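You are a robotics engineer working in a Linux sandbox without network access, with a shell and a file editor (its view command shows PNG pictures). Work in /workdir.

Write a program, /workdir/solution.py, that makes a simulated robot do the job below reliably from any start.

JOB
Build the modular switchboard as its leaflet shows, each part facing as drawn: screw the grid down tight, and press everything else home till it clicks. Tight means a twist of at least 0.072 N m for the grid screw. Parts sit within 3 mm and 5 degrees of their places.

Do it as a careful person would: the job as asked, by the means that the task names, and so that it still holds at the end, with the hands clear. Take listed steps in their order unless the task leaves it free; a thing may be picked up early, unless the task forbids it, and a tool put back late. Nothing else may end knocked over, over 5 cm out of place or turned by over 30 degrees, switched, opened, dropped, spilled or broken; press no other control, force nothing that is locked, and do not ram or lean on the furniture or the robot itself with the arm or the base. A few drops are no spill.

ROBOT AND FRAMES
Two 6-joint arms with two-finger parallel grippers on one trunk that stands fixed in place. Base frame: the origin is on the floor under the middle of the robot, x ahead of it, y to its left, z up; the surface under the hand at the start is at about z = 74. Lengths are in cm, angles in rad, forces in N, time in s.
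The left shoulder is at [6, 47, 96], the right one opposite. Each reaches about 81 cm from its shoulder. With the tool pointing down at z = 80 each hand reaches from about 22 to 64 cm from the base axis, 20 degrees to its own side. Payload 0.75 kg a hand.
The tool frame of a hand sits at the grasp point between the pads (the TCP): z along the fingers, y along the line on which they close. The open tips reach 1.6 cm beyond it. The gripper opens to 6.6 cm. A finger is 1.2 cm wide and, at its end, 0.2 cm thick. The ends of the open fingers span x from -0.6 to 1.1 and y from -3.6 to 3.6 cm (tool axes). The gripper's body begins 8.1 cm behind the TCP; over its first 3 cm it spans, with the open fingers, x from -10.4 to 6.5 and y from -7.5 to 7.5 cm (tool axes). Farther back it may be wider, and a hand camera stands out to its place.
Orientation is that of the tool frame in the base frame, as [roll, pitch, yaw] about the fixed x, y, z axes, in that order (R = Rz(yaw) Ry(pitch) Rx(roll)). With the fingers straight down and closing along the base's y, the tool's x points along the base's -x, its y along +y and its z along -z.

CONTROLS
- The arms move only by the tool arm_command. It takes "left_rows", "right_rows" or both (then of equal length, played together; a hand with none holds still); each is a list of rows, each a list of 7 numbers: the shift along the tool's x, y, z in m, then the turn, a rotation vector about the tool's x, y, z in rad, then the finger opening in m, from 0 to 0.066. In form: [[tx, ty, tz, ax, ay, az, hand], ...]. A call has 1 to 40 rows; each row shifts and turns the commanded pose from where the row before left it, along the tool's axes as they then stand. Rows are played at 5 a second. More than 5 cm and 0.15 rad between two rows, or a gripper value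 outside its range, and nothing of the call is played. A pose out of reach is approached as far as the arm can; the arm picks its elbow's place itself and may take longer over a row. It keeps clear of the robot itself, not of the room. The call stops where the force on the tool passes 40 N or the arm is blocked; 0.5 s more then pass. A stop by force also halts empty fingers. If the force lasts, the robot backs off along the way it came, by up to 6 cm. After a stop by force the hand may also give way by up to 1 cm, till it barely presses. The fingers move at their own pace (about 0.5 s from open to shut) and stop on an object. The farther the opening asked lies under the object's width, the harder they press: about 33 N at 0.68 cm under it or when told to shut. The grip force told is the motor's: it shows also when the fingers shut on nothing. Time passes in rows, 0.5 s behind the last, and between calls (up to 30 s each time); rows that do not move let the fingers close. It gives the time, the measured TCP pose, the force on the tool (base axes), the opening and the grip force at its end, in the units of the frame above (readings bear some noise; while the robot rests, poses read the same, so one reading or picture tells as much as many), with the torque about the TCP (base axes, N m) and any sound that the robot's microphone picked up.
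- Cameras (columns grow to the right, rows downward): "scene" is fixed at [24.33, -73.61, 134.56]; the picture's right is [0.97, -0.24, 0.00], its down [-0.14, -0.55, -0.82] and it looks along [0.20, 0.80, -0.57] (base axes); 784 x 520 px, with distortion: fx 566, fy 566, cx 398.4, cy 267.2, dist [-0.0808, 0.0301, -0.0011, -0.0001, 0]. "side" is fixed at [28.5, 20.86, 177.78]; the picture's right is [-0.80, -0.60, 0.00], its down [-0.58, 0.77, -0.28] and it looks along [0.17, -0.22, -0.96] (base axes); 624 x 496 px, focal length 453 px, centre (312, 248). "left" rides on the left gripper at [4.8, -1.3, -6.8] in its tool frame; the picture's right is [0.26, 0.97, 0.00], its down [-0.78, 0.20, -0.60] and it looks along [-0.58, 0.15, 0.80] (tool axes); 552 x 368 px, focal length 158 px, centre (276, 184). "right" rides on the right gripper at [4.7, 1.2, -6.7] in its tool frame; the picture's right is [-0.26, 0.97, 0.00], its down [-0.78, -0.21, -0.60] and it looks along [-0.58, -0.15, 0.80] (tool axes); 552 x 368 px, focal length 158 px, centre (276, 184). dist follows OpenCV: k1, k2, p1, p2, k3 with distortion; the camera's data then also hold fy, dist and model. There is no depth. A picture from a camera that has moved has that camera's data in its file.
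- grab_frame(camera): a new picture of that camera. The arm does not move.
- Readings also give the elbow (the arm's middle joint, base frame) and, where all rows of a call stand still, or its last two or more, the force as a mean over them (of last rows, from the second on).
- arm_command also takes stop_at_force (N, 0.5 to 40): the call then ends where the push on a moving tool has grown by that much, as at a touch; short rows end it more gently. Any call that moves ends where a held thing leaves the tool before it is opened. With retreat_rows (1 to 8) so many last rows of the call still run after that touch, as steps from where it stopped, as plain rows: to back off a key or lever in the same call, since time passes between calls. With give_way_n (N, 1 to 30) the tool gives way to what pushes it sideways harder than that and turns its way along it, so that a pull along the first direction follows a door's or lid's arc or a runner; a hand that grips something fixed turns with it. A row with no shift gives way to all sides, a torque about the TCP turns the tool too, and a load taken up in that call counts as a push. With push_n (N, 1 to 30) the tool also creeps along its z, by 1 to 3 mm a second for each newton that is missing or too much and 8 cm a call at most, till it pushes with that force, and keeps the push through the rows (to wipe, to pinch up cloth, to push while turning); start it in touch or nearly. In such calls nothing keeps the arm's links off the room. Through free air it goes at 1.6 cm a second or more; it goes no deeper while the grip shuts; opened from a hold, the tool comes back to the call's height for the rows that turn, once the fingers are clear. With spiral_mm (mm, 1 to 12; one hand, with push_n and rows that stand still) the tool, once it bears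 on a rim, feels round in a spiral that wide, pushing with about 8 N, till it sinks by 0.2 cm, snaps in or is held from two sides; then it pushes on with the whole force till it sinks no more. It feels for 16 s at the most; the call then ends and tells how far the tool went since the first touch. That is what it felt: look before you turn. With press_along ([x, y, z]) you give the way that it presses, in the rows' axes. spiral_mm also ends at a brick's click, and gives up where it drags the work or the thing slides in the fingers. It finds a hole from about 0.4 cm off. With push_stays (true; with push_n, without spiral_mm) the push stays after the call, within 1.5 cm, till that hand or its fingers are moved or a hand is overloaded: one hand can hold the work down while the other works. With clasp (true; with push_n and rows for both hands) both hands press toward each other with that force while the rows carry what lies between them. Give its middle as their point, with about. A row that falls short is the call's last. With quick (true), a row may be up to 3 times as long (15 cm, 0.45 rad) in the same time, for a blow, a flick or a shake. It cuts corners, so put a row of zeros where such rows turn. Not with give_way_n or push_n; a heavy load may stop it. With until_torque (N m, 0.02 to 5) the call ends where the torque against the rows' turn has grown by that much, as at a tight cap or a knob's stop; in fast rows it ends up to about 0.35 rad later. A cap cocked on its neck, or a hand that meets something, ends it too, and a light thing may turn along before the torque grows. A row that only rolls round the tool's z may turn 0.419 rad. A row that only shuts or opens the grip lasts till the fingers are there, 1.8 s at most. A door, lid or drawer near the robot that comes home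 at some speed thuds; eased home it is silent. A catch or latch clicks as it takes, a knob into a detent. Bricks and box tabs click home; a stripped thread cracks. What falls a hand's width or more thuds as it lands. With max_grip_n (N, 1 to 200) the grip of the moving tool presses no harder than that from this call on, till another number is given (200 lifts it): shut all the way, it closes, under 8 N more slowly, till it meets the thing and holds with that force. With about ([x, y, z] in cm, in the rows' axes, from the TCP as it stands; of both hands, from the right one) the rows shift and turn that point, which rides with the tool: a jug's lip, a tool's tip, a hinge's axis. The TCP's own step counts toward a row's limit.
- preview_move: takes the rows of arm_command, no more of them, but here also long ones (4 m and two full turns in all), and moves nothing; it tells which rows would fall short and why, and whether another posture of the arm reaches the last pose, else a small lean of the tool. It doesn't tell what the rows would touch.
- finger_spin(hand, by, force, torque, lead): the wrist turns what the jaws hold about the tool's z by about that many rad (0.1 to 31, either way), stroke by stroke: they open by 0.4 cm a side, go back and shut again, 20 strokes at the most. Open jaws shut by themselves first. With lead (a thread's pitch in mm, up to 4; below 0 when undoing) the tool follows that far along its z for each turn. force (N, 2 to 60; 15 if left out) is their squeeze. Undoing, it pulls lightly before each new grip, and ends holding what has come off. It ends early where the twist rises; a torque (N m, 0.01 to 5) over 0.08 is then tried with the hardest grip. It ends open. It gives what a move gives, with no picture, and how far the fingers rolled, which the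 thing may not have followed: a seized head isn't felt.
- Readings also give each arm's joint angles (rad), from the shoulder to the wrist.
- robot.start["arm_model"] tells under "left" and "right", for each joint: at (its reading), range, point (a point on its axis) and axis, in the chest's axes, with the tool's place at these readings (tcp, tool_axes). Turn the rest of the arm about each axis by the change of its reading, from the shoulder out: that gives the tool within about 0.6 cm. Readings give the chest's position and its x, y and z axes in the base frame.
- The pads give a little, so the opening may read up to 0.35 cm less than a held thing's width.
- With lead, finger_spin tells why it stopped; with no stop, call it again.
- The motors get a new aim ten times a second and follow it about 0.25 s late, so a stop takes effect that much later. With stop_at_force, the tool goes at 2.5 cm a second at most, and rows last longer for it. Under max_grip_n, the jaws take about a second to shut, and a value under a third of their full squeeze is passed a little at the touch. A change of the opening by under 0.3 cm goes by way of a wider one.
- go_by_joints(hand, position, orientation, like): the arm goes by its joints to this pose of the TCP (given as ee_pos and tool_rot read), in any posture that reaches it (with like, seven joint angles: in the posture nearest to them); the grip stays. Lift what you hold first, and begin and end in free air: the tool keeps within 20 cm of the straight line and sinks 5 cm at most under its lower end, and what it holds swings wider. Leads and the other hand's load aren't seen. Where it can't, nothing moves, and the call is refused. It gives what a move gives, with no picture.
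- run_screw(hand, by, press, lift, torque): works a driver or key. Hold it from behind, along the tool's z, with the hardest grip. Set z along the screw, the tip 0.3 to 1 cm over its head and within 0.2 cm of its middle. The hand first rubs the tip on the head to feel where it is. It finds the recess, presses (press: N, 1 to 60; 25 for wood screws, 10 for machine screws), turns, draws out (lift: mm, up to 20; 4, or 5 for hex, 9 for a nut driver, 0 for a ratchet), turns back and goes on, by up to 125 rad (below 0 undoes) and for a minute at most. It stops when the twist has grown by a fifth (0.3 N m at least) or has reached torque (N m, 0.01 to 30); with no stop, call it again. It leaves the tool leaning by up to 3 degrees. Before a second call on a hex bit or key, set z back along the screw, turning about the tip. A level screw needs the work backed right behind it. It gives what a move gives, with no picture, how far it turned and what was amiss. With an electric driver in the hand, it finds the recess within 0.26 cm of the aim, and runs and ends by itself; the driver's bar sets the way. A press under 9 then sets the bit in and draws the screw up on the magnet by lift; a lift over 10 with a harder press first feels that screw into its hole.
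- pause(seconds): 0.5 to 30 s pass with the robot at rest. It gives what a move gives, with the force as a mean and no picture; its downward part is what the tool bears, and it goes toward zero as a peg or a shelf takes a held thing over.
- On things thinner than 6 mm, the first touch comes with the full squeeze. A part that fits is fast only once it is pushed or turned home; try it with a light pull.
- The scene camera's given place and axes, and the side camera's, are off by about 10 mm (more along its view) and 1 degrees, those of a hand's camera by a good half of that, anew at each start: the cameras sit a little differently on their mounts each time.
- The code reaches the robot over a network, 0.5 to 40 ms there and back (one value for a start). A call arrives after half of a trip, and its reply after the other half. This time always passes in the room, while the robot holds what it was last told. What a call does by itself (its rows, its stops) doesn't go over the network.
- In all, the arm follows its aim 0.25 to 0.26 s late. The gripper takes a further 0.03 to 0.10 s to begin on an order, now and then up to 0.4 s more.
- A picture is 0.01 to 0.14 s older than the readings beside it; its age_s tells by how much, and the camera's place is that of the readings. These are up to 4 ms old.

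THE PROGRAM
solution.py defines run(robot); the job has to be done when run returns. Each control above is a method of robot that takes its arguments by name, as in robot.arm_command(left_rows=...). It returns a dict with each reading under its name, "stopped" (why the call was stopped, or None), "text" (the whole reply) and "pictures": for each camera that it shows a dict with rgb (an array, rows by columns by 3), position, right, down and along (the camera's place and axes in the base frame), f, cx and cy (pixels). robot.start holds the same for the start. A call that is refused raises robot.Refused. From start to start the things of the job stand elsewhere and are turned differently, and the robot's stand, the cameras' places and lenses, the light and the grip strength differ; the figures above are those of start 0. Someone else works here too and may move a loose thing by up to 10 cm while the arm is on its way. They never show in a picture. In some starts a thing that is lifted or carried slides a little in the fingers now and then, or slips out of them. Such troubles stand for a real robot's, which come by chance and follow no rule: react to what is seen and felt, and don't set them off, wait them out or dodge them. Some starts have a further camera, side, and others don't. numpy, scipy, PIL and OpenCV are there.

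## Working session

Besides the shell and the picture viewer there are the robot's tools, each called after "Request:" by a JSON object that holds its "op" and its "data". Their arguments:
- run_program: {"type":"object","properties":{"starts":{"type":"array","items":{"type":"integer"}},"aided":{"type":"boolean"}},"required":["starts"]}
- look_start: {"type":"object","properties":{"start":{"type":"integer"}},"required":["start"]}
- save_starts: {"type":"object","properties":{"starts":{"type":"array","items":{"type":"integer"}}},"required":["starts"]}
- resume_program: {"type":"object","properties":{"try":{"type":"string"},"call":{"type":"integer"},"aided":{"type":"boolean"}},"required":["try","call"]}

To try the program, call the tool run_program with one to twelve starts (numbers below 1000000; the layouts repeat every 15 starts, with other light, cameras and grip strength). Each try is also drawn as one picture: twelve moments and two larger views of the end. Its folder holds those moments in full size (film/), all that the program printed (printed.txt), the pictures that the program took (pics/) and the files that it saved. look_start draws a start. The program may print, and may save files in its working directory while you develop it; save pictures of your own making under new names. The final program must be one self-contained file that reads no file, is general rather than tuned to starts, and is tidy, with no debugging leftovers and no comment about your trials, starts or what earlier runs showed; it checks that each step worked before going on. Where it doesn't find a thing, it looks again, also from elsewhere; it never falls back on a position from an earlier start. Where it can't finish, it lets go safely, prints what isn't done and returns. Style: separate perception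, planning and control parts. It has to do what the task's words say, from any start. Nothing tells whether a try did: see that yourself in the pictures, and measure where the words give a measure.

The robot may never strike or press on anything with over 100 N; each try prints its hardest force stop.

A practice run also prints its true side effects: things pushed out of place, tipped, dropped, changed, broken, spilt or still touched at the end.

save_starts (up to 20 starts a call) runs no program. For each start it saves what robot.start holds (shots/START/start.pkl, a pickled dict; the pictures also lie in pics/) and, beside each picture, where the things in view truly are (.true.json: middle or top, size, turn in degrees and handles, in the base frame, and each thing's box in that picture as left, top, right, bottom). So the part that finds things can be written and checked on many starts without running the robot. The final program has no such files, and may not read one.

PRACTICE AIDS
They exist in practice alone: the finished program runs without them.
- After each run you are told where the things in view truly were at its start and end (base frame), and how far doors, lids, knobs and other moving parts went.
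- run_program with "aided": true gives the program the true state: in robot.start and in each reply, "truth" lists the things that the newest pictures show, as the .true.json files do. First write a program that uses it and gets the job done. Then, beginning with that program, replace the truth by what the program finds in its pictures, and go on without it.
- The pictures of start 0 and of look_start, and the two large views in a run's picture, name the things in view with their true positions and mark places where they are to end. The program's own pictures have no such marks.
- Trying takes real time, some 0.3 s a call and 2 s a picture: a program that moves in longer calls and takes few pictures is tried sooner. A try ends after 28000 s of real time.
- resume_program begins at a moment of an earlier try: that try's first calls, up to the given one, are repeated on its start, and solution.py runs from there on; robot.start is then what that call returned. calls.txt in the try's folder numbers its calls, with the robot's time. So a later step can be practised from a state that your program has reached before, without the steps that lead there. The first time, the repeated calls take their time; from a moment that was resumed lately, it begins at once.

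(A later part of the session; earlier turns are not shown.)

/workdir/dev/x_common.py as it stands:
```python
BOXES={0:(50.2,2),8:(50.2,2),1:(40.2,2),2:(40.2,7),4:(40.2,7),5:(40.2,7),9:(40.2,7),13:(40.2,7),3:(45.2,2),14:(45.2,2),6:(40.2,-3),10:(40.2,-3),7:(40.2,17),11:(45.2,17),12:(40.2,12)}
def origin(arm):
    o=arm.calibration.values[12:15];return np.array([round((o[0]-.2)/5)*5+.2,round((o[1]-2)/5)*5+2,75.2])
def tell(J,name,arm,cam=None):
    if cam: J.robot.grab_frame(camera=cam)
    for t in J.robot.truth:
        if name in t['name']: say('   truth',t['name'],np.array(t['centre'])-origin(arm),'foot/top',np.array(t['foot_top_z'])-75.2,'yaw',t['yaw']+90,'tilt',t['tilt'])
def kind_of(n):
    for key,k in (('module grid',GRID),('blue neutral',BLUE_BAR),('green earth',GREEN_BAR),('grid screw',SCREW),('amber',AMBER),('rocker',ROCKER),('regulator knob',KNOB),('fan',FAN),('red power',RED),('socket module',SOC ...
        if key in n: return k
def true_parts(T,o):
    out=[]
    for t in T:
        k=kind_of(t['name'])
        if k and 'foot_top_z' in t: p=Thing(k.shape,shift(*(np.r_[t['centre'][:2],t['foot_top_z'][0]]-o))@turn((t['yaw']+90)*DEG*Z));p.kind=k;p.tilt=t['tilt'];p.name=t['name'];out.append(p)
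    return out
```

```bash
cd /workdir && sed -n 700,795p src/c_perception.py; cat src/e_control.py
```

```text
        return replace(fit, pose=inverse(tool) @ fit.pose)

    def moved(xs, zs, pitches):
        return [fitted(shift(*PAD + [x, 0, z]) @ turn(pitch * Y) @ shift(*-PAD) @ hold, 0.16, reaches)
                for x, z, pitch in lattice(xs, zs, pitches)]

    def merit(fit):
        odds = 0.25 * abs(difference(fit.pose, hold)[4]) - (fit is still) * (0.08 if tiny else 0.025)
        return fit.contrast / max(fit.sought, still.sought, 1) - odds

    reaches = (6, 4, 3, 2) if shape.radius > 3 else (3, 2)
    sways = [shift(*PAD) @ turn(angle * X) @ shift(*-PAD) for angle in ((0, -0.1, 0.1) if tiny else (0,))]
    still, hold = max(((fitted(sway @ hold, 0.08, reaches), hold) for hold in holds for sway in sways),
                      key=lambda pair: pair[0].score)
    best = max([still, *moved(np.linspace(-0.6, 0.6, 5), [0, 0.3] if tiny else [-0.3, 0, 0.3, 0.6], [0])], key=merit)
    if best.share < (0.55 if tiny else 0.92):
        swings = np.array([-4, -3, -2, -1, 1, 2, 3, 4]) * min(0.12, 0.5 / shape.radius)
        best = max([best, *moved([0], [-0.3, 0], swings), *moved([-0.4, 0.4], [0, 0.4], swings[[1, 3, 4, 6]])], key=merit)
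    return best, (hold if best is still and shape.radius < 3 else best.pose)


def locate_slid(picture, shape, hold):
    """Like locate_held, for a part that has at most slid downwards; that keeps a black foot apart from a dark slot."""
    tool, down = picture.tool, unit(picture.tool[:3, 1] * picture.tool[2, 1] - Z)
    covariance = spread(0.02, 0.02, 0.02, 0.003, 0.003, 0.003) + np.pad(0.06 ** 2 * np.outer(down, down), (0, 3))
    fits = [locate([picture], Thing(shape, shift(*slide * down) @ tool @ hold), covariance, (3, 2))
            for slide in np.arange(0, 1, 0.15)]
    fits = [replace(fit, pose=inverse(tool) @ fit.pose) for fit in fits]
    best = max(fits, key=lambda fit: fit.score + 0.04 * (fit is fits[0]))
    return best, (hold if best is fits[0] else best.pose)


def locate_tip(picture, screw):
    """Where the tip of a held screw shows against the blue mat, or None. Colour alone is used, as the steel gleams."""
    tip = screw.pose[:3, 3]
    aside = unit(np.cross(tip - picture.eye, screw.pose[:3, 2]))
    axes = 0.02 * np.array([aside, np.cross(unit(tip - picture.eye), aside)])
    points = tip + lattice(*[np.arange(-40, 41)] * 2) @ axes
    red, _, blue = picture.colours(picture.project(points)).T
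    steel = np.float32(np.minimum(red - np.exp(picture.mat_tone[1] + STEEL[1]) * blue, 0)).reshape(81, 81)
    outline = cv2.GaussianBlur(np.float32(screw.meets(picture.eye, points) < 2).reshape(81, 81), (0, 0), 4)
    _, mark, _, corner = cv2.minMaxLoc(cv2.matchTemplate(steel, outline[20:-20, 20:-20], cv2.TM_CCOEFF_NORMED))
    locate_tip.mark = mark  #dbg
    return tip + np.subtract(corner[::-1], 20) @ axes if mark > 0.72 else None


def trace_blade(picture, background, pose, reach):
    """Where the screwdriver's blade shows against an earlier picture without it, within reach of its given pose.

    Gives its tip and a point on its shaft, both on the plane through the given axis that faces the camera.
    """
    cell, axis = 0.03, pose[:3, 2]
    across = unit(np.cross(axis, picture.eye - pose[:3, 3]))
    lateral, axial = np.arange(-reach - 1, reach + 1, cell), np.arange(-reach - 1, 8, cell)
    points = pose[:3, 3] + axial[:, None, None] * axis + lateral[:, None] * across
    behind = picture.eye + unit(points - picture.eye) * length(pose[:3, 3] - picture.eye)
    shown = picture.shows(points) & background.shows(behind)
    change = np.log((picture.colours(picture.project(points)) + 15) / (background.colours(background.project(behind)) + 15))
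    change = np.clip(length(change - np.median(change[shown], 0)) - 0.1, 0, 1.2) * shown
    ridge = cv2.filter2D(np.minimum(change, 0.4), -1, np.repeat([[-1, 0, 1, 1, 0, -1]], [7, 3, 7, 8, 3, 7], 1) / 14)
    rows, columns = np.flatnonzero(axial > 0.5)[::3], np.flatnonzero(abs(lateral) < reach)
    slopes = np.linspace(-0.06, 0.06, 25)[:, None] - lateral[columns] / HANDLE
    lines = np.clip(columns[:, None] + np.round(slopes[..., None] * axial / cell).astype(int), 5, len(lateral) - 6)
    scores = ridge[rows, lines[..., rows]].mean(-1)
    line = lines[np.unravel_index(scores.argmax(), scores.shape)]
    band = np.take_along_axis(change, np.clip(line[:, None] + np.arange(-20, 21), 0, len(lateral) - 1), 1)
    heights, widths = np.meshgrid(np.arange(-25, 26) * cell, abs(np.arange(-15, 16)) * cell, indexing="ij")
    point = np.float32(widths < np.minimum(0.25, 0.07 + 0.5 * heights)) * (heights > 0)
    match = cv2.matchTemplate(np.float32(band), point, cv2.TM_CCOEFF_NORMED)[axial[25:-25] < reach]
    row, column = np.add(np.unravel_index(match.argmax(), match.shape), (25, -5))
    trace_blade.seen = change, match.max(), scores.max(), row, line  #dbg
    if match.max() < 0.6:
        return None
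    return points[row, line[row] + column], points[-1, line[-1]]


def locate_driver(sights, reach):
    """The screwdriver's latest pose from pictures, each with its background and the pose expected in it.

    None unless each of them shows the blade.
    """
    about_handle = lever(-HANDLE * Z)
    covariance = about_handle @ spread(0.4, 0.4, 0.4 * reach, 0.03 * reach, 0.03 * reach, 1e-3) @ about_handle.T
    stiffness, pull = np.linalg.inv(covariance), np.zeros(6)
    for picture, background, pose in sights:
        seen = trace_blade(picture, background, pose, reach)
        if seen is None:
            return None
        for point, height in zip(seen, (0, 8)):
            ray, offset = point - picture.eye, height * pose[:3, 2]
            across = unit(np.cross(pose[:3, 2], ray))
            for normal in (across / 0.06,) if height else (across / 0.02, unit(np.cross(across, ray)) / 0.04):
                slope = normal @ lever(offset)[:3]
                stiffness += np.outer(slope, slope)
                pull += slope * (normal @ (point - pose[:3, 3] - offset))
    return nudged(pose, np.linalg.solve(stiffness, pull))
# ======================================================================================
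# Control
# ======================================================================================


def camera_pose(shot):
    pose = shift(*shot["position"])
    pose[:3, :3] = Rotation.from_matrix(np.array([shot["right"], shot["down"], shot["along"]]).T).as_matrix()
    return pose


class Arm:
    """Moves one arm in the work frame, and makes up for the sag and the friction of its soft joints."""

    SAG = np.array([0, -11.2, -7.6, -7, -2.4, 0]) / 1000
    FRICTION = np.array([2, 4.5, 4, 3.3, 3.4, 3.2]) / 1000
    LOAD_FRICTION = np.array([0, 5.7, 4, 0, 2, 0]) / 1000
    STIFFNESS = np.array([4, 4, 4, 1, 4, 1]) * 10_000  # in N cm for each rad

    def __init__(self, robot, side, on_reply):
        self.robot, self.side, self.on_reply = robot, side, on_reply
        self.linkage = Linkage(robot.start, side)
        self.read(robot.start)
        mount = inverse(self.linkage.pose(self.q)) @ camera_pose(robot.start["pictures"][side])
        self.calibration = Calibration(self.linkage, mount)
        self.aim = self.q  # what the motors were last told; None where the robot has changed that by itself
        self.way = self.q[None]  # the joint angles along its latest move
        self.trim = np.zeros(6)
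        self.opening = WIDEST
        self.load = None  # what the hand holds, placed in the tool's frame
        self.holds = []  # the poses in which to expect it there
        self.purchase = None  # the pose in which it was meant to be held

    def read(self, reply):
        pose = shift(*reply[self.side + "_ee_pos"])
        pose[:3, :3] = Rotation.from_euler("xyz", reply[self.side + "_tool_rot"]).as_matrix()
        self.linkage.posture = -1 if reply[self.side + "_joint angles"][5] < 0 else 1
        self.q = self.linkage.joints(pose)
        self.width = reply[self.side + "_width"]
        self.force, self.torque = (np.array(reply[self.side + name]) for name in ("_contact_force", "_ft_torque"))
        self.stopped = reply.get("stopped")
        self.reply = reply  #dbg

    @property
    def tool(self):
        return self.calibration.tool(self.q)

    @property
    def wake(self):
        """The tool's pose a moment before it came to rest."""
        return self.calibration.tool(self.way[max(length(self.way - self.q).argmin() - 2, 0)])

    @property
    def rest(self):
        """A pose on the arm's own side, out of the other arm's way."""
        return self.calibration.base @ shift(*self.linkage.shoulder + [29, 0, 10]) @ FINGERS_DOWN

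    def station(self, bend):
        """Joint angles with room for the wrist to bend up or down like this, on the way from the shoulder to the box."""
        outward = -apply(self.calibration.base, self.linkage.shoulder)
        return np.array([self.linkage.sense * np.arctan2(outward[1], outward[0]), 0, 2.06, 0, bend, 0])

    @property
    def slide(self):
        """How far the load has slid out from between the pads."""
        return (apply(inverse(self.load.pose), PAD) - apply(inverse(self.purchase), PAD))[2]

    def twist_about(self, point):
        """The torque on the tool about the upright through the point, in N m."""
        return (self.torque + np.cross(self.tool[:3, 3] - point, self.force) / 100)[2]

    def body(self):
        """Points on the hand and on what it holds, with their margins."""
        points, margins = hand_points(max(self.width, self.opening), self.calibration.mount)
        if self.load:
            held = apply(self.load.pose, self.load.shape.surface())
            points, margins = np.r_[points, held], np.r_[margins, np.zeros(len(held))]
        return points, margins

    def aims(self, joints):
        """The aims that draw the joints through these angles; the first one only takes up the slack."""
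        at, aims = self.q, []
        for q in joints:
            levers = self.linkage.weight_levers(q)
            pull = np.clip((q - at) / 0.001, -1, 1)
            lead = self.trim + self.SAG * levers + pull * (self.FRICTION + self.LOAD_FRICTION * abs(levers))
            aims += [q + lead] if aims else [at + lead, q + lead]
            at = np.where(abs(pull) < 1, at, q)
        return aims

    def play(self, steps, **options):
        """Sends rows for these steps in the tool's axes."""
        rows = [[*np.round(np.divide(step, [100, 100, 100, 1, 1, 1]), 7).tolist(), self.opening / 100] for step in steps]
        for first in range(0, len(rows), 40):
            try:
                self.on_reply(self.robot.arm_command(**{self.side + "_rows": rows[first:first + 40]}, **options))
            except self.robot.Refused as refusal:
                self.aim = None
                raise Failure("the robot refused a move") from refusal
            if self.stopped:
                self.aim = None
                return

    def follow(self, tools):
        """Runs through the tool poses, one in each row."""
        self.follow_joints(self.calibration.joints(np.array(tools)))

    def follow_joints(self, joints):
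        self.way = np.array([self.q, *joints])
        self.steer(self.aims(joints))

    def steer(self, aims):
        """Gives the motors these aims, one in each row."""
        if self.aim is None:
            self.settle(self.tool, learn=False)
        steps = []
        for before, after in itertools.pairwise(map(self.linkage.pose, [self.aim, *aims])):
            step = difference(inverse(before) @ after, shift())
            count = int(max(length(step[:3]) / 4.9, length(step[3:]) / 0.149)) + 1
            steps += [np.r_[apply(turn(-step[3:] * i / count), step[:3]), step[3:]] / count for i in range(count)]
        self.aim = aims[-1]
        self.play(steps)
        if self.stopped:
            raise Failure("the arm was stopped on its way")

    def settle(self, goal, learn=True):
        """Goes the last millimetres to a pose, by an aim that does not build on earlier ones."""
        aim = self.aims([self.calibration.joints(goal)])[-1]
        pose = self.linkage.pose(aim)
        try:
            self.on_reply(self.robot.go_by_joints(hand=self.side, position=pose[:3, 3].tolist(),
                                                  orientation=Rotation.from_matrix(pose[:3, :3]).as_euler("xyz").tolist(),
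                                                  like=np.insert(aim, 2, 0).tolist()))
            self.aim = self.q if self.stopped else aim
        except self.robot.Refused:
            self.aim = self.q if self.aim is None else self.aim
            self.follow([goal])
        if learn and length(goal[:3, 3] - self.tool[:3, 3]) < 0.4:
            self.trim = np.clip(self.trim + 0.15 * (self.calibration.joints(goal) - self.q), -0.008, 0.008)

    def insist(self, goal):
        """Settles at a pose; where the tool stops short of it, it is aimed past it."""
        self.settle(goal)
        aim = goal
        for _ in range(2):
            if 0.15 < length(goal[:3, 3] - self.tool[:3, 3]) < 0.7:
                aim = nudged(aim, 0.7 * difference(goal, self.tool))
                self.settle(aim, learn=False)

    def go(self, goal, pace=1.0):
        self.follow(sweep(self, self.tool, goal, pace))

    def travel(self, goal, things):
        self.follow(route(self, goal, things))
        self.settle(goal)

    def move_joints(self, goal):
        """Turns all joints evenly to these angles."""
        self.follow_joints(np.linspace(self.q, goal, int(abs(goal - self.q).max() / 0.09) + 2)[1:])

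    def grip(self, opening, rows=3, **options):
        self.opening = float(np.clip(opening, 0, WIDEST))
        self.play(np.zeros((rows, 6)), **options)

    def push(self, goal, force):
        """Presses down towards a pose, and lets up. Each joint is aimed ahead by what it yields, so nothing is dragged."""
        pose, motion = self.linkage.motion(self.q)
        bend = force * (lever(pose[:3, :3] @ PAD) @ motion)[2] / self.STIFFNESS
        self.steer(self.aims([self.calibration.joints(goal)])[-1] - np.outer([0, 0, 0.25, 0.5, 0.75, 1, 1, 1, 1, 0.5, 0], bend))

    def roll(self, angle, rate=0.4, **options):
        """Turns the last joint alone."""
        if self.aim is None:
            self.settle(self.tool, learn=False)
        count = int(abs(angle) / rate) + 1
        self.aim = self.aim + self.linkage.sense * angle * np.eye(6)[5]
        self.play([np.eye(6)[5] * angle / count] * count, **options)

    def picture(self):
        shot = self.robot.grab_frame(camera=self.side)["pictures"][self.side]
        return Picture(shot, self.q, self.width, self.calibration.mount, self.calibration.camera(self.q)[0])
```

```bash
cd /workdir && grep -n "def \|^[A-Z_]* *[,=]" src/d_planning.py | head -80; sed -n '/^DRIVER_RELAY\|^HANDLE/,$p' src/d_planning.py | head -150
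```

```text
5:LEANS = lattice(*[np.linspace(-40, 40, 9) * DEG] * 2, [0])
6:ATTITUDES = np.array([turn(lean) @ turn(roll * Z) @ FINGERS_DOWN for lean in LEANS[length(LEANS) < 43 * DEG]
8:FINGER_GAP, SEAT_GAP = 0.9, 0.25  # how much wider than a part the fingers open: on the bench, and in the box
10:SQUARE = (0, 0, FINGER_GAP)
11:AWKWARD = [SQUARE, *lattice(np.array([-45, -30, -15, 15, 30, 45]) * DEG, [0], [FINGER_GAP]),
13:STEEPEST = 56 * DEG  # how far the fingers may lean from straight down
14:RELAY_COST, SKEW_COST = 5, 12
15:CRAMPED = 14  # the cost from which on it may pay to move other parts out of the way first
16:STROKE = 5.2  # how far the wrist turns a screw in one go
17:SWING = np.linspace(0.84, -0.84, 22)  # the headings through which a level hand turns the upright screwdriver
18:DRIVER_RELAY = shift(*RACK_PLACES[0] + np.array([0, 1.6, -0.6])) @ turn(-94.6 * DEG * X) @ shift(z=-HANDLE)
25:def strain(arm, tools, reserve=1.0):
36:def clearance(body, tools, things):
50:def within_reach(arm, tool, pivot=np.zeros(3)):
61:def backed_off(tools, distance):
68:def sweep(arm, start, goal, pace=1.0):
82:def route(arm, goal, things):
105:def viewpoints(arm, target, distance, things, glance=0.0):
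114:def plan_backdrop(arm, tool, things):
127:def search_pattern(near):
138:def grasps(kind):
153:def posture_cost(arm, tools):
160:def crowding_cost(arm, tools, opening, things):
178:def grasp_costs(arm, tools, openings, things):
187:def askew(tools, widths, skew, lean, gap):
208:    def ends(self, pose):
213:def cheapest(carries):
217:def plan_takes(arms, kind, pose, things, manners=(SQUARE,)):
231:def plan_direct(arms, kind, pose, goals, things, gap=FINGER_GAP, options=None):
242:def free_places(kind, rests, things):
259:def plan_relay(arms, part, places, things, goals=(), manners=(SQUARE,)):
263:    def ease(ends):
270:    def toppling(poses):
290:def plan_towards(arms, parts, seat_pose, things):
295:    def direct(part, around):
299:    def relay(part, around):
302:    def fetch(part, around):
308:    def roll_over(part, around):
325:def plan_carry(arms, parts, seat_pose, things, loose):
345:def plan_set_down(arm, things):
360:def plan_press(arms, part, point, things):
373:def plan_turning(arms, point):
387:def handle_holds(stations, pitches, depths):
393:WORKING_HOLDS = handle_holds([HANDLE], [0, 5], [1.25, 1.1, 0.95, 0.8])
394:FAR_HOLDS = handle_holds([HANDLE, HANDLE + 0.5, HANDLE + 3.7, HANDLE + 4], [0, 10, 20, 25, 30, 35], [1.05, 0.85, 0.7, 0.55])
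397:def plan_handling(arm, pose, holds, things):
410:def plan_laying(arm, places, things):
419:def driving_pose(arm, hold, tip, heading):
426:def driving_room(arm, head):
433:def plan_watching(arm, picture, point, things):
DRIVER_RELAY = shift(*RACK_PLACES[0] + np.array([0, 1.6, -0.6])) @ turn(-94.6 * DEG * X) @ shift(z=-HANDLE)


class Failure(Exception):
    """A step did not work."""


def strain(arm, tools, reserve=1.0):
    """How hard it is for the arm to work finely at these tool poses; infinite where it has not that much in reserve."""
    linkage, q = arm.linkage, arm.calibration.joints(tools)
    spare = (np.minimum(q - linkage.low, linkage.high - q) / [0.1, 0.04, 0.1, 0.1, 0.06, 0.15]).min(-1)
    bend = np.minimum(q[..., 2], (q + arm.calibration.error(q))[..., 2]) - linkage.crank
    stretch = 1 / np.sin(np.maximum(bend, 0.1) / 2)
    cost = 0.5 * np.maximum(stretch - 2, 0) ** 2 + np.maximum(2 - spare, 0) ** 2
    spare = np.min([spare, bend / 0.3, linkage.posture * q[..., 4] / 0.3, (2.2 - abs(q[..., 3])) / 0.6], 0)
    return np.where(spare > reserve, cost, np.inf)


def clearance(body, tools, things):
    """For each tool pose, the least room between the body (points with their margins) and the things."""
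    points, margins = body
    if tools[..., 0, 0].size * len(points) > 40_000:
        return np.concatenate([clearance(body, half, things) for half in np.array_split(tools, 2)])
    placed = points @ np.swapaxes(tools[..., :3, :3], -1, -2) + tools[..., None, :3, 3]
    room = np.full(placed.shape[:-1], 5.0)
    for thing in things:
        local = apply(inverse(thing.pose), placed)
        near = ((local > thing.shape.low - 4) & (local < thing.shape.high + 4)).all(-1)
        room[near] = np.minimum(room[near], thing.shape.distance(local[near]))
    return (room - margins).min(-1)


def within_reach(arm, tool, pivot=np.zeros(3)):
    """The tool pose, leant towards the shoulder about a point of its frame as far as it takes for the arm to reach it."""
    shoulder = apply(arm.calibration.base, arm.linkage.shoulder)
    for _ in range(45):
        if length(tool[:3, 3] - tool[:3, 2] * arm.linkage.hand - shoulder) < arm.linkage.span - 1.2:
            break
        lean = DEG * unit(np.cross(shoulder - tool[:3, 3], tool[:3, 2]))
        tool = nudged(tool @ shift(*pivot), np.r_[0, 0, 0, lean]) @ shift(*-pivot)
    return tool


def backed_off(tools, distance):
    """The tool poses drawn back upwards, square to the line on which the fingers close."""
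    closing, result = tools[..., :3, 1], tools.copy()
    result[..., :3, 3] += distance * unit(Z - closing * closing[..., 2:])
    return result


def sweep(arm, start, goal, pace=1.0):
    """Tool poses, a row apart, along a straight line; the last joint turns evenly, within its range."""
    rolls = arm.calibration.joints(np.array([start, goal]))[:, 5]
    swing = unit(np.cross(start[:3, 2], goal[:3, 2])) * np.arccos(np.clip(start[:3, 2] @ goal[:3, 2], -1, 1))
    way = goal[:3, 3] - start[:3, 3]
    count = int(max(length(way) / 3.5, (np.ptp(rolls) + length(swing) + length(way[:2]) / 50) / 0.13) / pace) + 1
    poses = []
    for fraction in np.arange(1, count) / count:
        pose = within_reach(arm, nudged(start, fraction * np.r_[way, swing]))
        roll = rolls[0] + fraction * (rolls[1] - rolls[0]) - arm.calibration.joints(pose)[5]
        poses.append(pose @ turn(arm.linkage.sense * roll * Z))
    return poses + [goal]


def route(arm, goal, things):
    """The lowest free way to the goal: straight up, across, and straight down."""
    start, body = arm.tool, arm.body()
    tips = [pose[2, 3] for pose in (start, goal)]
    best, least = None, np.inf
    retreats = np.array([(0, 0), (-5, 0), (0, 5), (-10, 0), (-3, 10)]) * [1, np.sign(arm.linkage.shoulder[1])]
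    for retreat, rise in itertools.product(retreats, (0, 1.5, 3, 4.5, 6, 8, 10, 13, 16)):
        ends = [within_reach(arm, shift(z=max(min(tips) + rise - pose[2, 3], 0)) @ pose) for pose in (start, goal)]
        stops = [ends[0], *(within_reach(arm, shift(*retreat) @ end) for end in ends if retreat.any()), ends[1]]
        across = [pose for a, b in itertools.pairwise(stops) for pose in sweep(arm, a, b)]
        if np.isinf(strain(arm, np.array(across))).any():
            continue
        room = clearance(body, np.array([ends[0], *across]), things)
        risk = (np.maximum(1.8 - room, 0) ** 3).sum()
        if room.min() > -0.6 and risk < 0.9 * least:
            best, least = sweep(arm, start, ends[0], 0.6) + across + sweep(arm, ends[1], goal, 0.5), risk
        if least == 0:
            break
    if best is None:
        raise Failure("there is no free way for the arm")
    return best


def viewpoints(arm, target, distance, things, glance=0.0):
    """Free tool poses from which the hand camera has the target in the open part of its picture, a glance aside."""
    eye = arm.calibration.mount[:3, 3]
    tools, outward = ATTITUDES.copy(), unit(eye * [1, 1, 0])
    tools[:, :3, 3] = target - tools[:, :3, :3] @ (eye + distance * apply(turn(glance * outward), unit(Z - 0.2 * outward)))
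    tools = tools[strain(arm, tools) < 2]
    return tools[clearance(arm.body(), tools, things) > 2]


def plan_backdrop(arm, tool, things):
    """The tool pose, shifted no farther than it takes for the camera to see the load against the bare mat."""
    shifts = lattice(np.arange(-14, 9, 1.5), np.arange(-21, 22, 1.5), [0, 2, 4])
    tools = np.array([shift(*step) @ tool for step in shifts[np.argsort(length(shifts))]])
    tips, ray = (tools @ arm.load.pose)[:, :3, 3], tool[:3, :3] @ (arm.load.pose - arm.calibration.mount)[:3, 3]
    shares = np.linspace(0.4, 1, 7)[:, None]
    behind = tips - shares[..., None] * tips[:, 2:] * ray / ray[2]
    room = np.min([thing.distance(behind) / shares for thing in things if thing.shape is not BENCH], (0, 1))
    room = np.minimum(room, np.minimum(behind[-1, :, 0] - MAT_X[0], MAT_Y[1] - abs(behind[-1, :, 1])))
    tools = tools[(room > 2.2) & (strain(arm, tools) < strain(arm, tool) + 3)][:150]
    return next((free for free in tools if clearance(arm.body(), free[None], things) > 1.5), tool)


def search_pattern(near):
    """Points to look at, each with the camera's distance: three rounds over the bench, outwards from a point."""
    views = []
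    for distance, offset in ((17, 0), (14, 4), (21, -3)):
        targets = lattice(np.array([-10, 2, 13]) + offset / 2, np.arange(-36, 37, 9) + offset)
        for x, y in [near[:2]] * 3 + sorted(targets, key=lambda target: length(target - near[:2])):
            views.append((np.array([x, y, BOX_TOP if abs(x) < BOX_X and abs(y) < BOX_Y else 2]), distance))
    return views


@functools.cache
def grasps(kind):
    """Tool poses in the part's frame that hold it, the part's width between the pads, and what speaks against each."""
    tools, widths, costs = [], [], []
    for (point, line, width), half, pitch in itertools.product(kind.grips, (0, np.pi), np.arange(-180, 180, 6) * DEG):
        across = shift(*point) @ turn(unit(np.cross(X, line)) * np.arccos(line[0])) @ turn((half + np.pi / 2) * Z)
        steep = kind is SCREW and abs(np.sin(pitch)) > 0.6
        for setback in (0, 0.28 * np.sign(pitch))[:1 + steep]:  # keeps the tips off the mat where a screw lies
            tools.append(across @ shift(setback) @ turn(pitch * Y) @ FINGERS_DOWN @ shift(*-PAD))
            widths.append(width)
            unusual, shaft_hidden = point[2] != kind.grips[0][0][2], kind is SCREW and tools[-1][2, 0] > -0.15
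            wobbly = 6 * (width < 0.8) + 3 * (kind in MODULES and width < 3)
            costs.append(8 * unusual + 12 * (setback != 0) + 1.5 * shaft_hidden + wobbly)
    return np.array(tools), np.array(widths), np.array(costs)


def posture_cost(arm, tools):
    tilt = np.arccos(np.clip(-tools[..., 2, 2], -1, 1))
    camera_high = np.maximum(tools[..., 2, 0], 0)
    cost = strain(arm, tools) + (tilt / (30 * DEG)) ** 2 + (tools[..., 2, 1] / 0.15) ** 2 + 2 * camera_high
    return np.where((tilt < STEEPEST) & (abs(tools[..., 2, 1]) < 0.4), cost, np.inf)


def crowding_cost(arm, tools, opening, things):
    """The cost of the hand's nearness to things while it comes down to the tool poses."""
    opening, descent = min(opening, WIDEST), np.array([backed_off(tools, rise) for rise in (0, 1, 2.5, 4.5)])
    body = hand_points(opening, arm.calibration.mount)
    exposed = [thing for thing in things if isinstance(thing, Part) and thing.exposed]
    room = np.min([clearance(body, poses, [thing for thing in things if thing not in exposed]) for poses in descent], 0)
    costs = np.where(room > -0.1, (np.maximum(0.6 - room, 0) / 0.33) ** 2, np.inf)
    for part in exposed:
```

```bash
cd /workdir && sed -n 383,450p src/d_planning.py; ls runs | tail -14; grep -n "PLAN driver\|FAILURE\|set down\|STEP\|width\|  !" runs/067_start83*/say.txt | sed -n 1,200p | cut -c1-200 | awk '/STEP 9|step 9/{f=1} f' | head -40; cat dev/l.sh
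```

```text
        raise Failure("no hand can stand upright over the screw")
    return arm, tool


def handle_holds(stations, pitches, depths):
    """Poses of the screwdriver across the fingers, with its tip on the camera's side and pitched forward."""
    return [shift(*FINGERTIP - depth * Z) @ turn(-(90 + pitch) * DEG * Y) @ shift(z=-station)
            for station, pitch, depth in lattice(stations, pitches, depths)]


WORKING_HOLDS = handle_holds([HANDLE], [0, 5], [1.25, 1.1, 0.95, 0.8])
FAR_HOLDS = handle_holds([HANDLE, HANDLE + 0.5, HANDLE + 3.7, HANDLE + 4], [0, 10, 20, 25, 30, 35], [1.05, 0.85, 0.7, 0.55])


def plan_handling(arm, pose, holds, things):
    """The best of these holds for a screwdriver that lies at the pose. The goal is that pose, spun to suit the hand."""
    spun, opening, carries = pose @ np.array(DRIVER.turns(120)), 2 * DRIVER.shape.high[0] + FINGER_GAP, []
    for hold in holds:
        tools, fingertip = spun @ inverse(hold), apply(inverse(hold), FINGERTIP)
        costs = strain(arm, tools) + 10 * (1 + tools[:, 2, 2]) - 16 * length(fingertip[:2]) + 2 * abs(fingertip[2] - HANDLE)
        usable = np.flatnonzero((costs < 20) & (tools[:, 2, 2] < -0.6))
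        if len(usable):
            costs = costs[usable] + crowding_cost(arm, tools[usable], opening, things)
            carries.append(Carry(costs.min(), arm, inverse(hold), opening, hold, 2.7, spun[usable[costs.argmin()]]))
    return cheapest(carries)


def plan_laying(arm, places, things):
    """The first of these places at which the hand can let go of the screwdriver, and how high above it."""
    for place, rise in itertools.product(places, (0.35, 0.6)):
        carry = plan_handling(arm, shift(z=rise) @ place, [arm.load.pose], things)
        if np.isfinite(carry.cost):
            return shift(z=-rise) @ carry.goal, rise
    raise Failure("there is no place to put the screwdriver down")


def driving_pose(arm, hold, tip, heading):
    """The tool's pose that has the screwdriver upright on its tip, swung by the heading out of the arm's plane."""
    outward, fingers = tip - apply(arm.calibration.base, arm.linkage.shoulder), hold[2, :3]
    yaw = np.arctan2(outward[1], outward[0]) - np.arctan2(fingers[1], fingers[0]) + heading
    return shift(*tip) @ turn(yaw * Z) @ inverse(hold)


def driving_room(arm, head):
    """The room that the screwdriver and the hand take up while they work over a screw's head."""
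    hand = Shape(solids=span((-24, 3.5), (-5.8, 5.8), (-32, -3)) + span((0, 6.6), (-3, 3), (-10, -6)))
    return [Thing(Shape(solids=drum(0.5, 0, 10) + drum(2, 10, 35)), shift(*head)),
            *(Thing(hand, driving_pose(arm, arm.load.pose, head, heading)) for heading in SWING[::7])]


def plan_watching(arm, picture, point, things):
    """The two tool poses from which the camera that took the picture best tells where a blade stands over the point."""
    tools, blade = np.empty((0, 4, 4)), point + np.array([*ring(0.7, 0), *ring(1.5, 3), *ring(1, 6.5)])
    for distance, glance in lattice([12, 14, 16, 19, 22, 26], [0, -0.4, 0.4, -0.7, 0.7]):
        if len(tools) < 600:
            more = viewpoints(arm, point + 2.5 * Z, distance, things, glance)
            cameras = more @ arm.calibration.mount
            shown = picture.shows(apply(picture.camera, (blade - cameras[:, None, :3, 3]) @ cameras[:, :3, :3])).all(1)
            steep = unit(cameras[:, :3, 3] - point)[:, 2] > 0.4
            tools = np.concatenate([tools, more[shown & steep & (arm.calibration.joints(more)[:, 4] > 0.5)]])
    rays = (tools @ arm.calibration.mount)[:, :3, 3] - point
    blur = length(rays) / np.sqrt(length(unit(rays)[:, :2]))
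    joints = arm.calibration.joints(tools)
    costs = np.hypot(blur[:, None], blur) / (length(np.cross(unit(rays)[:, None], unit(rays))) + 1e-6)
    costs *= 1 + 0.06 * length(joints[:, None] - joints)
    if costs.min(initial=np.inf) > 200:
        raise Failure("the other hand cannot watch the screw")
    return [tools[i] for i in np.unravel_index(costs.argmin(), costs.shape)]
065_start72
066_start72
067_start75
067_start77
067_start78
067_start79
067_start81
067_start82
067_start83
067_start85
067_start86
067_start87
067_start88
067_start89
# sh dev/l.sh RUN from to [width]
awk -F'[][]' -v a=$2 -v b=$3 '$2>=a && $2<=b' /workdir/runs/$1/say.txt | grep -v " look " | sed 's/ \[[^]]*\] y[-0-9.]* t[0-9.]* hold/ hold/' | cut -c1-${4:-170}
```

```bash
cd /workdir && grep -n "PLAN driver\|FAILURE\|set down\|width\|  !\|step" runs/067_start83/say.txt | cut -c1-220 | sed -n 1,70p; echo; grep -n "PLAN driver\|FAILURE\|set down\|width\|step" runs/067_start75/say.txt | cut -c1-200 | head -50
```

```text
64:[138] FAILURE the white rocker switch or a part beside it lies otherwise than it seemed
69:[145] FAILURE the white rocker switch or a part beside it lies otherwise than it seemed
75:[165] set down <1 1 3|0.1 -0.1 0.0> [-5.1 -2.8 6.8]
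321:[811] PLAN driver 4.7 [15.17 -9.64 0.76] [[-0.94 0. -0.34] [18.66 0. 7.6 ]] [0.53 1.15 0.72 0.04 0.75 1.93]
326:[832] set down <-1 -0 72|-0.1 0.2 -0.0> [-11. 3.6 14.8]
327:[834] PLAN driver -19.22 [-4. 13.15 2.84] [[-1. 0. 0. ] [15.84 0. 0.38]] [0.36 0.58 1.76 0.06 0.8 1.84]
381:[1088] FAILURE the screwdriver's tip does not come over the screw
382:[1101] set down <8 -17 67|-0.3 -0.3 0.0> [-4.3 0.6 7.7]
383:[1103] PLAN driver -19.22 [-4. 13.15 2.84] [[-1. 0. 0. ] [15.84 0. 0.38]] [0.36 0.58 1.76 0.06 0.8 1.84]
476:[1326] set down <11 10 51|0.2 -0.4 0.0> [-7.1 3.6 10.4]
478:[1329] PLAN driver -3.62 [-3.89 13.37 2.85] [[-0.91 0. -0.42] [17.74 0. 8.69]] [0.07 0.59 1.89 0.72 0.81 1.05]
483:[1348] set down <1 3 76|-0.0 -0.1 -0.1> [-5.9 2.3 9. ]
485:[1351] PLAN driver -5.12 [-4.04 12.98 2.9 ] [[-0.91 0. -0.42] [17.74 0. 8.69]] [0.08 0.57 1.92 0.77 0.75 0.98]
490:[1370] set down <-13 -0 65|0.2 -0.1 -0.3> [-7.2 1.9 6.4]
492:[1373] PLAN driver -4.43 [-4.13 13.04 2.83] [[-0.91 0. -0.42] [17.74 0. 8.69]] [0.08 0.62 1.83 0.67 0.87 1.11]
496:[1383] width 1.94
497:[1385] FAILURE the fingers missed the screwdriver
498:[1386] PLAN driver -4.96 [-3.98 13.07 2.92] [[-0.91 0. -0.42] [17.74 0. 8.69]] [0.08 0.56 1.94 0.79 0.74 0.98]
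502:[1397] width 1.92
503:[1399] FAILURE the fingers missed the screwdriver
504:[1400] PLAN driver -4.29 [-3.82 13.09 2.83] [[-0.91 0. -0.42] [17.74 0. 8.69]] [0.08 0.56 1.96 0.8 0.72 0.98]
510:[1422] set down <-15 -0 17|0.0 0.3 -0.2> [-8.9 4.8 1.2]
521:[1452] set down <14 3 7|0.0 -0.2 -0.1> [-0.2 -0.1 6.2]
601:[1631] FAILURE the amber indicator does not go into its seat
602:[1639] set down <11 -1 -3|0.2 -0.2 -0.4> [-1.8 2.2 6.5]
656:[1767] set down <-2 -14 1|-0.1 0.1 -0.2> [-6.2 -5.2 5.3]
678:[1823] set down <1 13 3|0.2 -0.1 0.2> [-4.6 -2.8 3. ]
682:[1832] FAILURE the white rocker switch or a part beside it lies otherwise than it seemed
708:[1895] set down <-2 0 1|-0.0 0.1 -0.0> [-0.4 0.3 6.1]

67:[156] set down <-7 0 9|-0.1 0.2 -0.1> [-1.1 -1.3 7.5]
75:[181] set down <1 5 1|0.1 0.0 -0.1> [2.2 3.4 -3.4]
81:[202] set down <5 -6 1|-0.0 -0.0 0.2> [-11.7 -3.1 0.6]
87:[222] set down <7 6 -1|0.2 -0.1 -0.1> [-0.1 -0.5 3.7]
109:[267] FAILURE the arm was stopped on its way
124:[300] FAILURE the arm was stopped on its way
328:[901] PLAN driver 3.7 [15.44 -9.63 0.65] [[-0.87 0. -0.5 ] [17.23 0. 10.53]] [0.44 1.16 0.72 0.41 0.76 1.68]
333:[922] set down <5 -6 58|-0.3 -0.2 -0.1> [-2.8 -0.2 9.8]
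334:[924] PLAN driver -19.22 [-4. 13.15 2.84] [[-1. 0. 0. ] [15.84 0. 0.38]] [0.33 0.58 1.76 0.14 0.8 1.83]
417:[1191] set down <-1 -1 36|-0.1 0.2 0.1> [-3.4 1.6 6.1]
419:[1194] PLAN driver -4.42 [-4.06 13.08 2.83] [[-0.91 0. -0.42] [17.74 0. 8.69]] [0.05 0.62 1.81 0.73 0.89 1.11]
424:[1213] set down <-1 0 30|0.1 -0.1 -0.1> [7.4 -3.9 -0.2]
435:[1243] set down <8 7 0|0.1 -0.1 -0.2> [-5.2 -4. 3.3]
441:[1263] set down <3 7 8|0.1 0.0 0.1> [-4.4 -7.1 3.7]
464:[1319] set down <-2 3 2|0.0 0.0 0.0> [-5.5 -6.3 0.8]
486:[1379] set down <3 9 14|0.1 -0.0 -0.1> [-3.7 -5. 1.9]
515:[1447] set down <6 2 7|0.1 -0.0 0.2> [-1.5 -1.7 4. ]
543:[1508] FAILURE the white rocker switch has shifted in the fingers
544:[1516] set down <12 -24 33|-0.2 -0.5 -0.4> [-0.4 -0.7 8. ]
550:[1538] set down <-1 -4 0|-0.1 0.0 -0.1> [-1.2 -2.4 4.9]
558:[1560] FAILURE the white rocker switch has shifted in the fingers
559:[1568] set down <28 -0 22|-0.3 -0.4 0.3> [-4.2 1.3 6.3]
565:[1589] set down <7 -6 -12|-0.0 -0.1 -0.1> [8. -2.1 -3. ]
576:[1613] FAILURE the white rocker switch has shifted in the fingers
577:[1622] set down <21 0 23|-0.3 -0.3 0.3> [-6. 2. 9.]
581:[1627] FAILURE the white rocker switch is not where it was
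595:[1665] set down <9 -4 -4|-0.0 -0.2 0.0> [-3.2 1.1 2.4]
689:[1856] set down <5 -22 11|-0.2 -0.5 -0.4> [1.7 -1.9 5.8]
```

```bash
cd /workdir && cat dev/S.py | head -80; cat dev/build.py; ls runs/067_start83 | head -30
```

```text
import sys,pickle,json,glob,time,linecache
sys.path.insert(0,'/workdir')
from dev.build import build
from dev.mont import mont
_src=build();open('/tmp/built.py','w').write(_src)
exec(compile(_src,'/tmp/built.py','exec'))
class Lazy(dict):
    def __getitem__(s,k):
        v=dict.__getitem__(s,k)
        return cv2.imdecode(v,1) if k=='rgb' and v.ndim<3 else v
def readlog(run,_=None):
    f=open(glob.glob(f'/workdir/runs/{run}*/log.pkl')[0] if '_' not in run else f'/workdir/runs/{run}/log.pkl','rb');out=[]
    while True:
        try: n,kw,r=pickle.load(f)
        except EOFError: return out
        if n!='start' and isinstance(r,dict):
            if r.get('pictures'): r['pictures']={k:Lazy(v) for k,v in r['pictures'].items()}
        out.append((n,kw,r))
def overlay(pic,things,others=(),sc=2,fingers=False):
    im=cv2.resize(np.clip(pic.rgb,0,255).astype(np.uint8),None,fx=sc,fy=sc,interpolation=cv2.INTER_CUBIC)
    if fingers: cv2.drawContours(im,cv2.findContours(cv2.resize(pic.fingers.astype(np.uint8),None,fx=sc,fy=sc),cv2.RETR_LIST,1)[0],-1,(255,0,255),1)
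    for t in things:
        for u in pic.project(edge_points(pic,t,[o for o in (*things,*others) if o is not t],4)[0]): cv2.circle(im,tuple(np.round(((u+.5)*sc-.5)*16).astype(int)),14,(0,255,255),-1,cv2.LINE_AA,4)
    return im
def P4(p,R):
    T=np.eye(4);T[:3,:3]=R;T[:3,3]=p;return T
exec(open('/workdir/dev/x_common.py').read())
class Stub:
    def __init__(s,st): s.start=st
def replay(run,n=None,cal=None):
    """pictures of a run with the calibration applied; each has .other (tool of the other arm), .truth, .call"""
    LG=readlog(run);cal=cal or (f'/workdir/runs/{run}/cal.pkl' if n is None else None)
    st=LG[0][2] if n is None else pickle.load(open(f'/workdir/shots/{n}/start.pkl','rb'));A={s:Arm(Stub(st),s,[]) for s in('left','right')};out=[]
    for a,c in zip(A.values(),pickle.load(open(cal or f'/workdir/dev/cal{n}.pkl','rb'))):
        c['linkage']=a.linkage;a.calibration.__dict__.update(c)
    for i,(name,kw,r) in enumerate(LG):
        if isinstance(r,str): continue
        if name!='grab_frame':
            for a in A.values(): a.read(r)
        elif kw['camera'] in A:
            a=A[kw['camera']];a.robot.grab_frame=lambda camera:r
            p=a.picture();p.side=a.side;p.call=i;p.raw=r['pictures'][a.side]['rgb'];p.truth=r.get('truth');p.origin=origin(a);p.other=A['left' if a.side=='right' else 'right'].tool;out.append(p)
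    return out
def fitdims(make,dims,groups,reaches=(3,2,2),sig=.15):
    """groups: list of [pictures,pose,cov,others]"""
    from scipy.optimize import least_squares
    keys=list(dims);x0=np.array([dims[k] for k in keys],float);x=x0.copy()
    for reach in reaches:
        O=[];sh=make(**dict(zip(keys,x)))
        for gi,g in enumerate(groups):
            for p in g[0]:
                t=Thing(sh,g[1]);pts,nr=edge_points(p,t,g[3],3)
                if not len(pts): continue
                px,st=nearest_edges(p,p.project(pts),nr,reach);eye=apply(inverse(g[1]),p.eye)
                E=sh.outline(eye);loc=apply(inverse(g[1]),pts);d=E[:,1]-E[:,0]
                fr=np.clip(((loc[:,None]-E[:,0])*d).sum(-1)/(d*d).sum(-1),0,1);idx=length(loc[:,None]-E[:,0]-fr[...,None]*d).argmin(1)
                m=st>6;O.append((gi,p,eye,idx[m],fr[np.arange(len(idx)),idx][m,None],px[m],nr[m]))
        def res(v):
            sh=make(**dict(zip(keys,v[:len(keys)])));st=v[len(keys):].reshape(-1,6);o=[(v[:len(keys)]-x0)/sig*.3]
            for gi,p,eye,idx,fr,px,nr in O:
                E=sh.outline(eye);o.append(((p.project(apply(nudged(groups[gi][1],st[gi]),E[idx,0]*(1-fr)+E[idx,1]*fr))-px)*nr).sum(1))
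            return np.concatenate(o+[s/np.sqrt(np.diag(g[2])) for s,g in zip(st,groups)])
        s=least_squares(res,np.r_[x,np.zeros(6*len(groups))],loss='cauchy',f_scale=.4,max_nfev=8);x=s.x[:len(keys)]
        for g,st in zip(groups,s.x[len(keys):].reshape(-1,6)): g[1]=nudged(g[1],st)
    print({k:round(float(v),2) for k,v in zip(keys,x)},np.median(abs(s.fun)).round(2))
    return make(**dict(zip(keys,x)))
def zoom(pic,things,centre,half=45,sc=4,others=(),gamma=1):
    u=pic.project(np.array(centre,float));M=np.array([[sc,0,(half-u[0])*sc],[0,sc,(half-u[1])*sc]])
    im=cv2.warpAffine(getattr(pic,'raw',None) if hasattr(pic,'raw') else np.clip(pic.rgb,0,255).astype(np.uint8),M,(int(2*half*sc),int(2*half*sc)),flags=cv2.INTER_CUBIC)
    if gamma!=1: im=(255*(im/255.)**gamma).astype(np.uint8)
    for t in things:
        for v in pic.project(edge_points(pic,t,[o for o in (*things,*others) if o is not t],3)[0]): cv2.circle(im,tuple(np.round((M@[*v,1])*16).astype(int)),14,(0,255,255),-1,cv2.LINE_AA,4)
    return im
def set5(ks=range(6)):
    out=[]
    for d in pickle.load(open('/workdir/dev/set5.pkl','rb')):
        if d['k'] in ks:
            raw=cv2.imdecode(d['png'],1);p=Picture(dict(rgb=raw,f=157.9,cx=276,cy=184),None,d['w'],d['mount'],d['camera']);p.raw=raw;p.k=d['k'];p.truth=d['truth'];p.origin=d['origin'];out.append(p)
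    return out
def all_true(n):
import sys,glob,re
def build(extra=None,final=False):
    parts=[open(f).read().rstrip('\n')+'\n' for f in sorted(glob.glob('/workdir/src/[a-z]_*.py'))]
    s='\n\n'.join(parts)
    if final: s=''.join(l.replace('  #final','') for l in s.splitlines(True) if '#dbg' not in l)
    else:
        s=''.join(l for l in s.splitlines(True) if '#final' not in l)
        s+='\n\n'+open('/workdir/dev/harness.py').read()
        for e in extra or []: s+='\n\n'+(f'OPT.update({e})' if '=' in e else open(e).read())
    return s
if __name__=='__main__':
    a=sys.argv[1:]
    s=build(final=True) if a==['final'] else build(a)
    compile(s,'solution.py','exec');open('/workdir/solution.py','w').write(s);print(len(s.splitlines()),'lines')
calls.txt
film
film.png
log.pkl
pics
printed.txt
say.txt
snaps.pkl
solution.py
state0.pkl
state1.pkl
state10.pkl
state11.pkl
state12.pkl
state13.pkl
state14.pkl
state15.pkl
state16.pkl
state17.pkl
state18.pkl
state19.pkl
state2.pkl
state3.pkl
state4.pkl
state5.pkl
state6.pkl
state7.pkl
state8.pkl
state9.pkl
```

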